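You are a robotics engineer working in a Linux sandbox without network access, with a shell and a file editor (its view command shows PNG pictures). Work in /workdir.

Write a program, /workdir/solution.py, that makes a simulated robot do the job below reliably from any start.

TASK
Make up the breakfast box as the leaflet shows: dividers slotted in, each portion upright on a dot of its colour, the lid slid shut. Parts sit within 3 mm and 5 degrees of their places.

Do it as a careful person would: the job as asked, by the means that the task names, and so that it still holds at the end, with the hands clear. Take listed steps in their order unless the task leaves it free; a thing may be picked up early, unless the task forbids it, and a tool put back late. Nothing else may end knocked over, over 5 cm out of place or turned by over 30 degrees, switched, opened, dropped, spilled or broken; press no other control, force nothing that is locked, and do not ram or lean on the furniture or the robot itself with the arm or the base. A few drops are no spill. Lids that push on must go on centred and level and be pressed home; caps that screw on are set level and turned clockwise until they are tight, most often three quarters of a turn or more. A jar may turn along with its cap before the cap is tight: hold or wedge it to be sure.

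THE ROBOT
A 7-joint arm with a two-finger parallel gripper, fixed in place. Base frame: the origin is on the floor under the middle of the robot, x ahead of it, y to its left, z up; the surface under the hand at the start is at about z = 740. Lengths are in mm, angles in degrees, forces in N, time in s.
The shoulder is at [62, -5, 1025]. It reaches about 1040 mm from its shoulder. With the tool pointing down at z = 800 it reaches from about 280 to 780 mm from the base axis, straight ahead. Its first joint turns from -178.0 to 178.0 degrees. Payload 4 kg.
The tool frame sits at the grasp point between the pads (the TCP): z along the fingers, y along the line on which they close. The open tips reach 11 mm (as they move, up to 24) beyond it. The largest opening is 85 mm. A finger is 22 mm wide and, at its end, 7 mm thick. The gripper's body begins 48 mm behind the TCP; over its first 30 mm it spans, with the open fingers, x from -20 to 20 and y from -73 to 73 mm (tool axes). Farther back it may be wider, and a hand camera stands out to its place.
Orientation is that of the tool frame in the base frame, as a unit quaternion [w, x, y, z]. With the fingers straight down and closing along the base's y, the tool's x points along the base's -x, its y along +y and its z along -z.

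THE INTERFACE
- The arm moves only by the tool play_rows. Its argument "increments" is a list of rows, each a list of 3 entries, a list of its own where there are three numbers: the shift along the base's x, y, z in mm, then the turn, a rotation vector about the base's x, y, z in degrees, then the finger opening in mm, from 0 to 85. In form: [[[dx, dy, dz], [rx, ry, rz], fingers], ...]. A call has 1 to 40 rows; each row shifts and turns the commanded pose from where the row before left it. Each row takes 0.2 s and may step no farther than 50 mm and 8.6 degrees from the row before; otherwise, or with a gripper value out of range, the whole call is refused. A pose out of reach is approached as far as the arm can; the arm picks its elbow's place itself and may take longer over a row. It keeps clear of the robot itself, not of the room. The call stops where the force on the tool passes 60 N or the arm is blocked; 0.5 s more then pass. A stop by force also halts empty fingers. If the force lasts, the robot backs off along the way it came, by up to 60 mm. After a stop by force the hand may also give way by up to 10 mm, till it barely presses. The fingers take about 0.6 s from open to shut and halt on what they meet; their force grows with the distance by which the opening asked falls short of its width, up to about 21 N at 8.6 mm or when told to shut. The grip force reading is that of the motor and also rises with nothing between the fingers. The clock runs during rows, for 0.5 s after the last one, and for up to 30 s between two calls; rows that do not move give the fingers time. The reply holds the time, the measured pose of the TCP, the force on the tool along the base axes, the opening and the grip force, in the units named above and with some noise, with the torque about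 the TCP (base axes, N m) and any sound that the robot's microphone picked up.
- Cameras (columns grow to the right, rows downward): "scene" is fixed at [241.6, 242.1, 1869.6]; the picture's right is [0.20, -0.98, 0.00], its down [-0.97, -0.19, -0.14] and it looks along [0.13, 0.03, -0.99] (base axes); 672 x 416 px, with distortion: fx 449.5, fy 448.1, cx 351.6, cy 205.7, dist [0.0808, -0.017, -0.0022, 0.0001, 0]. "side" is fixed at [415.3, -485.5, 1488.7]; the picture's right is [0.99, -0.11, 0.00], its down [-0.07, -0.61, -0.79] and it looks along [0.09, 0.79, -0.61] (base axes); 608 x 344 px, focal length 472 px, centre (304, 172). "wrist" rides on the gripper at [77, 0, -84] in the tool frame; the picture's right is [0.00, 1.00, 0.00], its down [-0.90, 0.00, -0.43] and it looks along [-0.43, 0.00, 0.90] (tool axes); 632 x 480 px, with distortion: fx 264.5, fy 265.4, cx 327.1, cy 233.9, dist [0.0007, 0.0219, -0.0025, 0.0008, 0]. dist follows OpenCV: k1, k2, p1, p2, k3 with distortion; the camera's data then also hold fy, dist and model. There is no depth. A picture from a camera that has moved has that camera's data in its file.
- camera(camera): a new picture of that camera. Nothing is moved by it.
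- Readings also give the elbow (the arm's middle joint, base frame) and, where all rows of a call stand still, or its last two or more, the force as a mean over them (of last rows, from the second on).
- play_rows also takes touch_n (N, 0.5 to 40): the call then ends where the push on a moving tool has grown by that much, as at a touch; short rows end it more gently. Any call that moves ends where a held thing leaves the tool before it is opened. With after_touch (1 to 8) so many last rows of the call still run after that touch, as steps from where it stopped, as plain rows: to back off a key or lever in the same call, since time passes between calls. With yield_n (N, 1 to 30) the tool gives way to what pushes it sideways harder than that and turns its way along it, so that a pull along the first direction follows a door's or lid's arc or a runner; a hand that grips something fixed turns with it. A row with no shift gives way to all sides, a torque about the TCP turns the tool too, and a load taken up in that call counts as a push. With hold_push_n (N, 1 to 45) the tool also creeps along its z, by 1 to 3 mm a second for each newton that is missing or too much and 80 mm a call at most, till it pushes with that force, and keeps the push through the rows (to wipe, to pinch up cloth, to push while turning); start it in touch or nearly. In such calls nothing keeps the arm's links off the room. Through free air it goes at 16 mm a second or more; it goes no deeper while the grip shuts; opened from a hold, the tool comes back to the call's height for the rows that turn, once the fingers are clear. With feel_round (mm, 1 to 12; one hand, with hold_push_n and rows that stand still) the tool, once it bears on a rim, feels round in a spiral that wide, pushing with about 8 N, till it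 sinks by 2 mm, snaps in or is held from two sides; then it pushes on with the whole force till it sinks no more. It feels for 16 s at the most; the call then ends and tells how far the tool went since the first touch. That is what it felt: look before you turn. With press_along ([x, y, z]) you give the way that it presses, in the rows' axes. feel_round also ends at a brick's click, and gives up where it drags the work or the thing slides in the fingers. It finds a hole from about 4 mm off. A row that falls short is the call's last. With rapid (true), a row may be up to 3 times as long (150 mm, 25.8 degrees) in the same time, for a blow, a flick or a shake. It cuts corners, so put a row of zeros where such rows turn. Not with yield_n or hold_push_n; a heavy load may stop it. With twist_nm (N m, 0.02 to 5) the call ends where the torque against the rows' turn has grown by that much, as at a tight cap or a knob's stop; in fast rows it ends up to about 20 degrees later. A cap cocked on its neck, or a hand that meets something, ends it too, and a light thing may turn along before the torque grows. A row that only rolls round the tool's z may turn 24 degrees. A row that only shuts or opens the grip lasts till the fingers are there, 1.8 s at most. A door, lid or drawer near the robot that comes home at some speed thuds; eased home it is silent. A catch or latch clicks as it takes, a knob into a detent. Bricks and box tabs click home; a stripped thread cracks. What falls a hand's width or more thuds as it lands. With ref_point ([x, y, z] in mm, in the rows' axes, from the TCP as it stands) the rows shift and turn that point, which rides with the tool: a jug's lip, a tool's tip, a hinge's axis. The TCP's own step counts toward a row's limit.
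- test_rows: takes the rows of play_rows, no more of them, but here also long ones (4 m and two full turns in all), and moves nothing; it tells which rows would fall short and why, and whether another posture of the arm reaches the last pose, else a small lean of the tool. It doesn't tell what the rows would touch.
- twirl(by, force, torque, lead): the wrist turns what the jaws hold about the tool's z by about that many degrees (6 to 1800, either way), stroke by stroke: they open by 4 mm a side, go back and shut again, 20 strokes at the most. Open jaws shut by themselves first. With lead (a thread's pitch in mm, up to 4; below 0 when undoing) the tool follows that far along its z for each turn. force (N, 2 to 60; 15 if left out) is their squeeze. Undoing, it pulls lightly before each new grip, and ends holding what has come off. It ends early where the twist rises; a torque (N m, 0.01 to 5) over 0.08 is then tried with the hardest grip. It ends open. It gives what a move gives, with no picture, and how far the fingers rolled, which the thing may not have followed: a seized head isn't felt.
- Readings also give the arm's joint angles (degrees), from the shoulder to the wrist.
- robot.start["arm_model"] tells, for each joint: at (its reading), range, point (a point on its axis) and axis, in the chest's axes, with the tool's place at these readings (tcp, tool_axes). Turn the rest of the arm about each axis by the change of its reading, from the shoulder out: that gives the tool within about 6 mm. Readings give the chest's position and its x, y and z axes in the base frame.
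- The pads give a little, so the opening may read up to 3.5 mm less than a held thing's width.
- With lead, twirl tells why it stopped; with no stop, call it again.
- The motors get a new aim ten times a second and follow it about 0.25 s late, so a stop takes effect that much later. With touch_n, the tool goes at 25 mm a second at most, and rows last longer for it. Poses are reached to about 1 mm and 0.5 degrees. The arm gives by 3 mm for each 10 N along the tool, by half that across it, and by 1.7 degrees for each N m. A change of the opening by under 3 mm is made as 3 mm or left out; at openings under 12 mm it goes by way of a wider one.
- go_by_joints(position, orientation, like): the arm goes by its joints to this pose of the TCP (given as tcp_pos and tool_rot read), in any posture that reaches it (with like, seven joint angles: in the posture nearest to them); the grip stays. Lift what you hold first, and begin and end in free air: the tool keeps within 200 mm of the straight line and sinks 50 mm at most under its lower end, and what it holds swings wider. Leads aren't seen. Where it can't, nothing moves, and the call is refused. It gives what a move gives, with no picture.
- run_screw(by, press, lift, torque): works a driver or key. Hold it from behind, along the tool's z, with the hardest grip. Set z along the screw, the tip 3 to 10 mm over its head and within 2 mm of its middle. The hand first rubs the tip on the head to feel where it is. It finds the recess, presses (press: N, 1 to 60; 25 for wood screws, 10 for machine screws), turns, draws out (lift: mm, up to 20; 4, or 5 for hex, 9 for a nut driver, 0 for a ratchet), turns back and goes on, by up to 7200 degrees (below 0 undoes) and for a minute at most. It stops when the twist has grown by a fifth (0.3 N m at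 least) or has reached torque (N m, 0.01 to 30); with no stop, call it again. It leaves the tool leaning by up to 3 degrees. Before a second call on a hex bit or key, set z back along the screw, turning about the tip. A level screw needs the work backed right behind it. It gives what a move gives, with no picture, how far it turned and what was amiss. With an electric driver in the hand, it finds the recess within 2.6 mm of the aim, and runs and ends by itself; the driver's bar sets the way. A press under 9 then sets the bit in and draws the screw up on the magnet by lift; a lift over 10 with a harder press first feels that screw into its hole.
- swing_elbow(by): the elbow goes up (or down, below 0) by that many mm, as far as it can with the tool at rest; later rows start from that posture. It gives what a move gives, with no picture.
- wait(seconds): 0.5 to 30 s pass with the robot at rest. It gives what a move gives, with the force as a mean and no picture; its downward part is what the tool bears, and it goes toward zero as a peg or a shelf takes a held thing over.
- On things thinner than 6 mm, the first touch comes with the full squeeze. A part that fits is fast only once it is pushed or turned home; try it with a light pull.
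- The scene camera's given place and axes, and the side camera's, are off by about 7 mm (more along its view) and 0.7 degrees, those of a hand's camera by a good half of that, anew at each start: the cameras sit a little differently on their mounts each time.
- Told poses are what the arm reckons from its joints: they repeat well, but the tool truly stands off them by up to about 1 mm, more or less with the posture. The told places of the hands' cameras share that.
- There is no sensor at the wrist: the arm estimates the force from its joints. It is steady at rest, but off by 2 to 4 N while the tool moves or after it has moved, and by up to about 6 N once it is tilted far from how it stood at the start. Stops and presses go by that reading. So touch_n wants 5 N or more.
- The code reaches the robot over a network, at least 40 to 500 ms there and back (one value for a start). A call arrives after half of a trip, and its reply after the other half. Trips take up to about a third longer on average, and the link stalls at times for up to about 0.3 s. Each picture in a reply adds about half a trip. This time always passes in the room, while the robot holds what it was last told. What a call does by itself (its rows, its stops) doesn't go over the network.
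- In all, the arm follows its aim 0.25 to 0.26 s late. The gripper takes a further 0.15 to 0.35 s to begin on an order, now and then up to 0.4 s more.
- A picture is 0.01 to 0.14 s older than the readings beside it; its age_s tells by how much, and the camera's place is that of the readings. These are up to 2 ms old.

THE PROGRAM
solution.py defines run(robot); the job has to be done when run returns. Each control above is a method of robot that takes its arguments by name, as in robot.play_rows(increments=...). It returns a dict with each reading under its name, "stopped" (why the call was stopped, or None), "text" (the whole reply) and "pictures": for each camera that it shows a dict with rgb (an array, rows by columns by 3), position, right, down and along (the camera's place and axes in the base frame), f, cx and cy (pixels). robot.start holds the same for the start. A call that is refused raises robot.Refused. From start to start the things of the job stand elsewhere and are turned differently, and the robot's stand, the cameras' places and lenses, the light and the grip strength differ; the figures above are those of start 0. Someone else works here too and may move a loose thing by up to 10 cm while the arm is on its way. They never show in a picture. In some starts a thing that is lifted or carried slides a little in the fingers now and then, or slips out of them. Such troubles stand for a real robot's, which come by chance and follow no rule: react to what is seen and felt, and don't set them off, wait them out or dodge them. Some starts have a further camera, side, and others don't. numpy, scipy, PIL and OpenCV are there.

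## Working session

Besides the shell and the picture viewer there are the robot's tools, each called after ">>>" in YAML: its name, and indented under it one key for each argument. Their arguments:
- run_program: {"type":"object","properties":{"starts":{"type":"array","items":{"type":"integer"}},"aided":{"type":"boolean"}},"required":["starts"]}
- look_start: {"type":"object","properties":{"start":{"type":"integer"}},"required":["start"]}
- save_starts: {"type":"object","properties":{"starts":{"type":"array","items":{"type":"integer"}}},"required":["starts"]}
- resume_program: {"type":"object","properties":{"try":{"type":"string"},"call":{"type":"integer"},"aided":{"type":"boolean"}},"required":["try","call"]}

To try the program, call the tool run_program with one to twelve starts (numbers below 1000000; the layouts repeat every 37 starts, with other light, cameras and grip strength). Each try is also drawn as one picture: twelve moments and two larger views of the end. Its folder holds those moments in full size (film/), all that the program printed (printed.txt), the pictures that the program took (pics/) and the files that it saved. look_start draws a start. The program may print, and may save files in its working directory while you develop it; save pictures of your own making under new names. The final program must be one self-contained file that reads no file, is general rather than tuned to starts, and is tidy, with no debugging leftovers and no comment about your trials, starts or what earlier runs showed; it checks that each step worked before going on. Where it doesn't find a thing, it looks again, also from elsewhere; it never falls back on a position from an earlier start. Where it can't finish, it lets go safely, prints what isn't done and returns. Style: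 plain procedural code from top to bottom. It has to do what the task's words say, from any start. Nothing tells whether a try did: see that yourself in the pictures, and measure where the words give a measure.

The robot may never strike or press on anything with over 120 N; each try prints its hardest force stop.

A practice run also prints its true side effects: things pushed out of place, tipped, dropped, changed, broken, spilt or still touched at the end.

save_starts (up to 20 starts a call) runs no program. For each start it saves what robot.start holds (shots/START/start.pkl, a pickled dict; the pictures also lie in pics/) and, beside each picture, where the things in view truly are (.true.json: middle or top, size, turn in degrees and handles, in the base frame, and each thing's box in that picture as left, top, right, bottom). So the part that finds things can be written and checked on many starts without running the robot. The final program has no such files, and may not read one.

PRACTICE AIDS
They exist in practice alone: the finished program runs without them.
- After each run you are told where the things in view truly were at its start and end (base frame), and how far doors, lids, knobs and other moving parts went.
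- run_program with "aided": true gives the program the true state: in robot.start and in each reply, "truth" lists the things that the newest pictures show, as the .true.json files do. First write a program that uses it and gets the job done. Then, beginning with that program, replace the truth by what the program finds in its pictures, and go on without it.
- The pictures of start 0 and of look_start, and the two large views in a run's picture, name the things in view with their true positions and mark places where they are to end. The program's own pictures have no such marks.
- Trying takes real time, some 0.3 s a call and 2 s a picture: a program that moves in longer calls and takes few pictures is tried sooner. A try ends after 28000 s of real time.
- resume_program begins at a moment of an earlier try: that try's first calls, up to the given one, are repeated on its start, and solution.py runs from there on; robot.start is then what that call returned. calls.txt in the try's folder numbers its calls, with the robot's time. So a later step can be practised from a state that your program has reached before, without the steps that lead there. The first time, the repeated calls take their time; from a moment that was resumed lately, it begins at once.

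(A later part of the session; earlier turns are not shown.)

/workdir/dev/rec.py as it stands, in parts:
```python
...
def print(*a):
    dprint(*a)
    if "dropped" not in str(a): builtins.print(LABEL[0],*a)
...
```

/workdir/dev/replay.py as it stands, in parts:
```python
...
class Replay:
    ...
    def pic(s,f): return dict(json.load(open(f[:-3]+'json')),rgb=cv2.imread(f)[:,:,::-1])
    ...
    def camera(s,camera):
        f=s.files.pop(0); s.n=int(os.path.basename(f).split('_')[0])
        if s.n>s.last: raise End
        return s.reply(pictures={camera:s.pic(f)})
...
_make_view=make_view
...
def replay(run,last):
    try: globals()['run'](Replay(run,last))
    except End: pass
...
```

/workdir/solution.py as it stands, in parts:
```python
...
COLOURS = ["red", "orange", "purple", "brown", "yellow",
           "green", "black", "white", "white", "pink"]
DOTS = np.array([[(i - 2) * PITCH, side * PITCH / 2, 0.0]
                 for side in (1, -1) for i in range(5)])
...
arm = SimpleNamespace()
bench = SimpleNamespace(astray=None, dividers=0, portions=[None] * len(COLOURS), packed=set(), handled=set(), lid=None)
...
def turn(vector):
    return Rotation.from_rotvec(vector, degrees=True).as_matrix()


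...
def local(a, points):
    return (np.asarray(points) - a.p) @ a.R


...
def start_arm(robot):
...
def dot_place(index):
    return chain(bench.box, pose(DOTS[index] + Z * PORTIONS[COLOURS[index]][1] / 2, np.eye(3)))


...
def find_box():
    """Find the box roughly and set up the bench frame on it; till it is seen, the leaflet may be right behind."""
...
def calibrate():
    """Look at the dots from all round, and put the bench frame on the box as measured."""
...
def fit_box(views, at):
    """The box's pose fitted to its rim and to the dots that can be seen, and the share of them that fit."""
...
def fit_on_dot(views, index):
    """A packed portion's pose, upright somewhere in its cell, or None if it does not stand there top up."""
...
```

```bash
cd /workdir && cat > dev/t114.py <<'E'
import sys
exec(open('/workdir/dev/replay.py').read())
def debug(*a): pass
r=Replay(sys.argv[1]); start_arm(r); find_box(); calibrate()
bench.dividers=5; bench.packed=set(range(10)); arm.width=85.
V=[_make_view(r.pic(f),True) for f in r.files[-26:] if 'wrist' in f]
for col in range(5):
    T=np.array([DOTS[col,0],0,44.])
    def off(v):
        g=v.camera.R@turn(X*12.)@Z; return np.linalg.norm(v.camera.p+g*(44-v.camera.p[2])/g[2]-T)+0.02*v.camera.p[2]
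    v=min(V,key=off); bench.box,sh=fit_box([v],bench.box)
    for i in (col,col+5):
        at=fit_on_dot([v],i); print(sys.argv[1],COLOURS[i],round(off(v),1),round(sh,2),at and local(dot_place(i),at.p).round(1),at and np.linalg.norm(at.p-dot_place(i).p).round(1))
E
python3 dev/t114.py 071_start1068 > /tmp/a.txt 2>&1 & python3 dev/t114.py 071_start1074; wait; cat /tmp/a.txt; grep -n "debug\|open(\|pickle\|truth" solution.py; cmp solution.py runs/071_start1074/solution.py && echo unchanged
```

```text
071_start1074 red 6.5 0.96 [-1.1 -0.9 -0. ] 1.4
071_start1074 green 6.5 0.96 [ 1.3  1.6 -0. ] 2.1
071_start1074 orange 6.4 0.96 [-0.8 -0.1 -0. ] 0.8
071_start1074 black 6.4 0.96 [-0.7  0.4 -0. ] 0.8
071_start1074 purple 7.1 0.96 [ 0.4 -0.7 -0. ] 0.8
071_start1074 white 7.1 0.96 [0.1 0.4 0. ] 0.4
071_start1074 brown 7.0 0.92 [-0.8 -0.6 -0. ] 1.0
071_start1074 white 7.0 0.92 [-1.   0.5  0. ] 1.1
071_start1074 yellow 6.9 0.95 [ 0.5 -0.2  0. ] 0.5
071_start1074 pink 6.9 0.95 [-0.6 -0.6 -0. ] 0.8
071_start1068 red 7.9 0.97 [ 1.2 -0.7 -0. ] 1.4
071_start1068 green 7.9 0.97 [ 0.8  0.9 -0. ] 1.2
071_start1068 orange 6.3 0.94 [-0.6 -0.6 -0. ] 0.8
071_start1068 black 6.3 0.94 [-1.3  1.8 -0. ] 2.3
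071_start1068 purple 6.2 0.93 [-0.4 -0.8 -0. ] 0.9
071_start1068 white 6.2 0.93 [-0.3 -0.4  0. ] 0.5
071_start1068 brown 6.4 0.91 [ 1.2 -0.2 -0. ] 1.2
071_start1068 white 6.4 0.91 [ 0.5 -0.3  0. ] 0.6
071_start1068 yellow 6.5 0.96 [ 0.7  0.7 -0. ] 1.0
071_start1068 pink 6.5 0.96 [-0.6 -0.1 -0. ] 0.7
2445:    points = points[was_open(first, points) & is_open(second, points)]
unchanged
```

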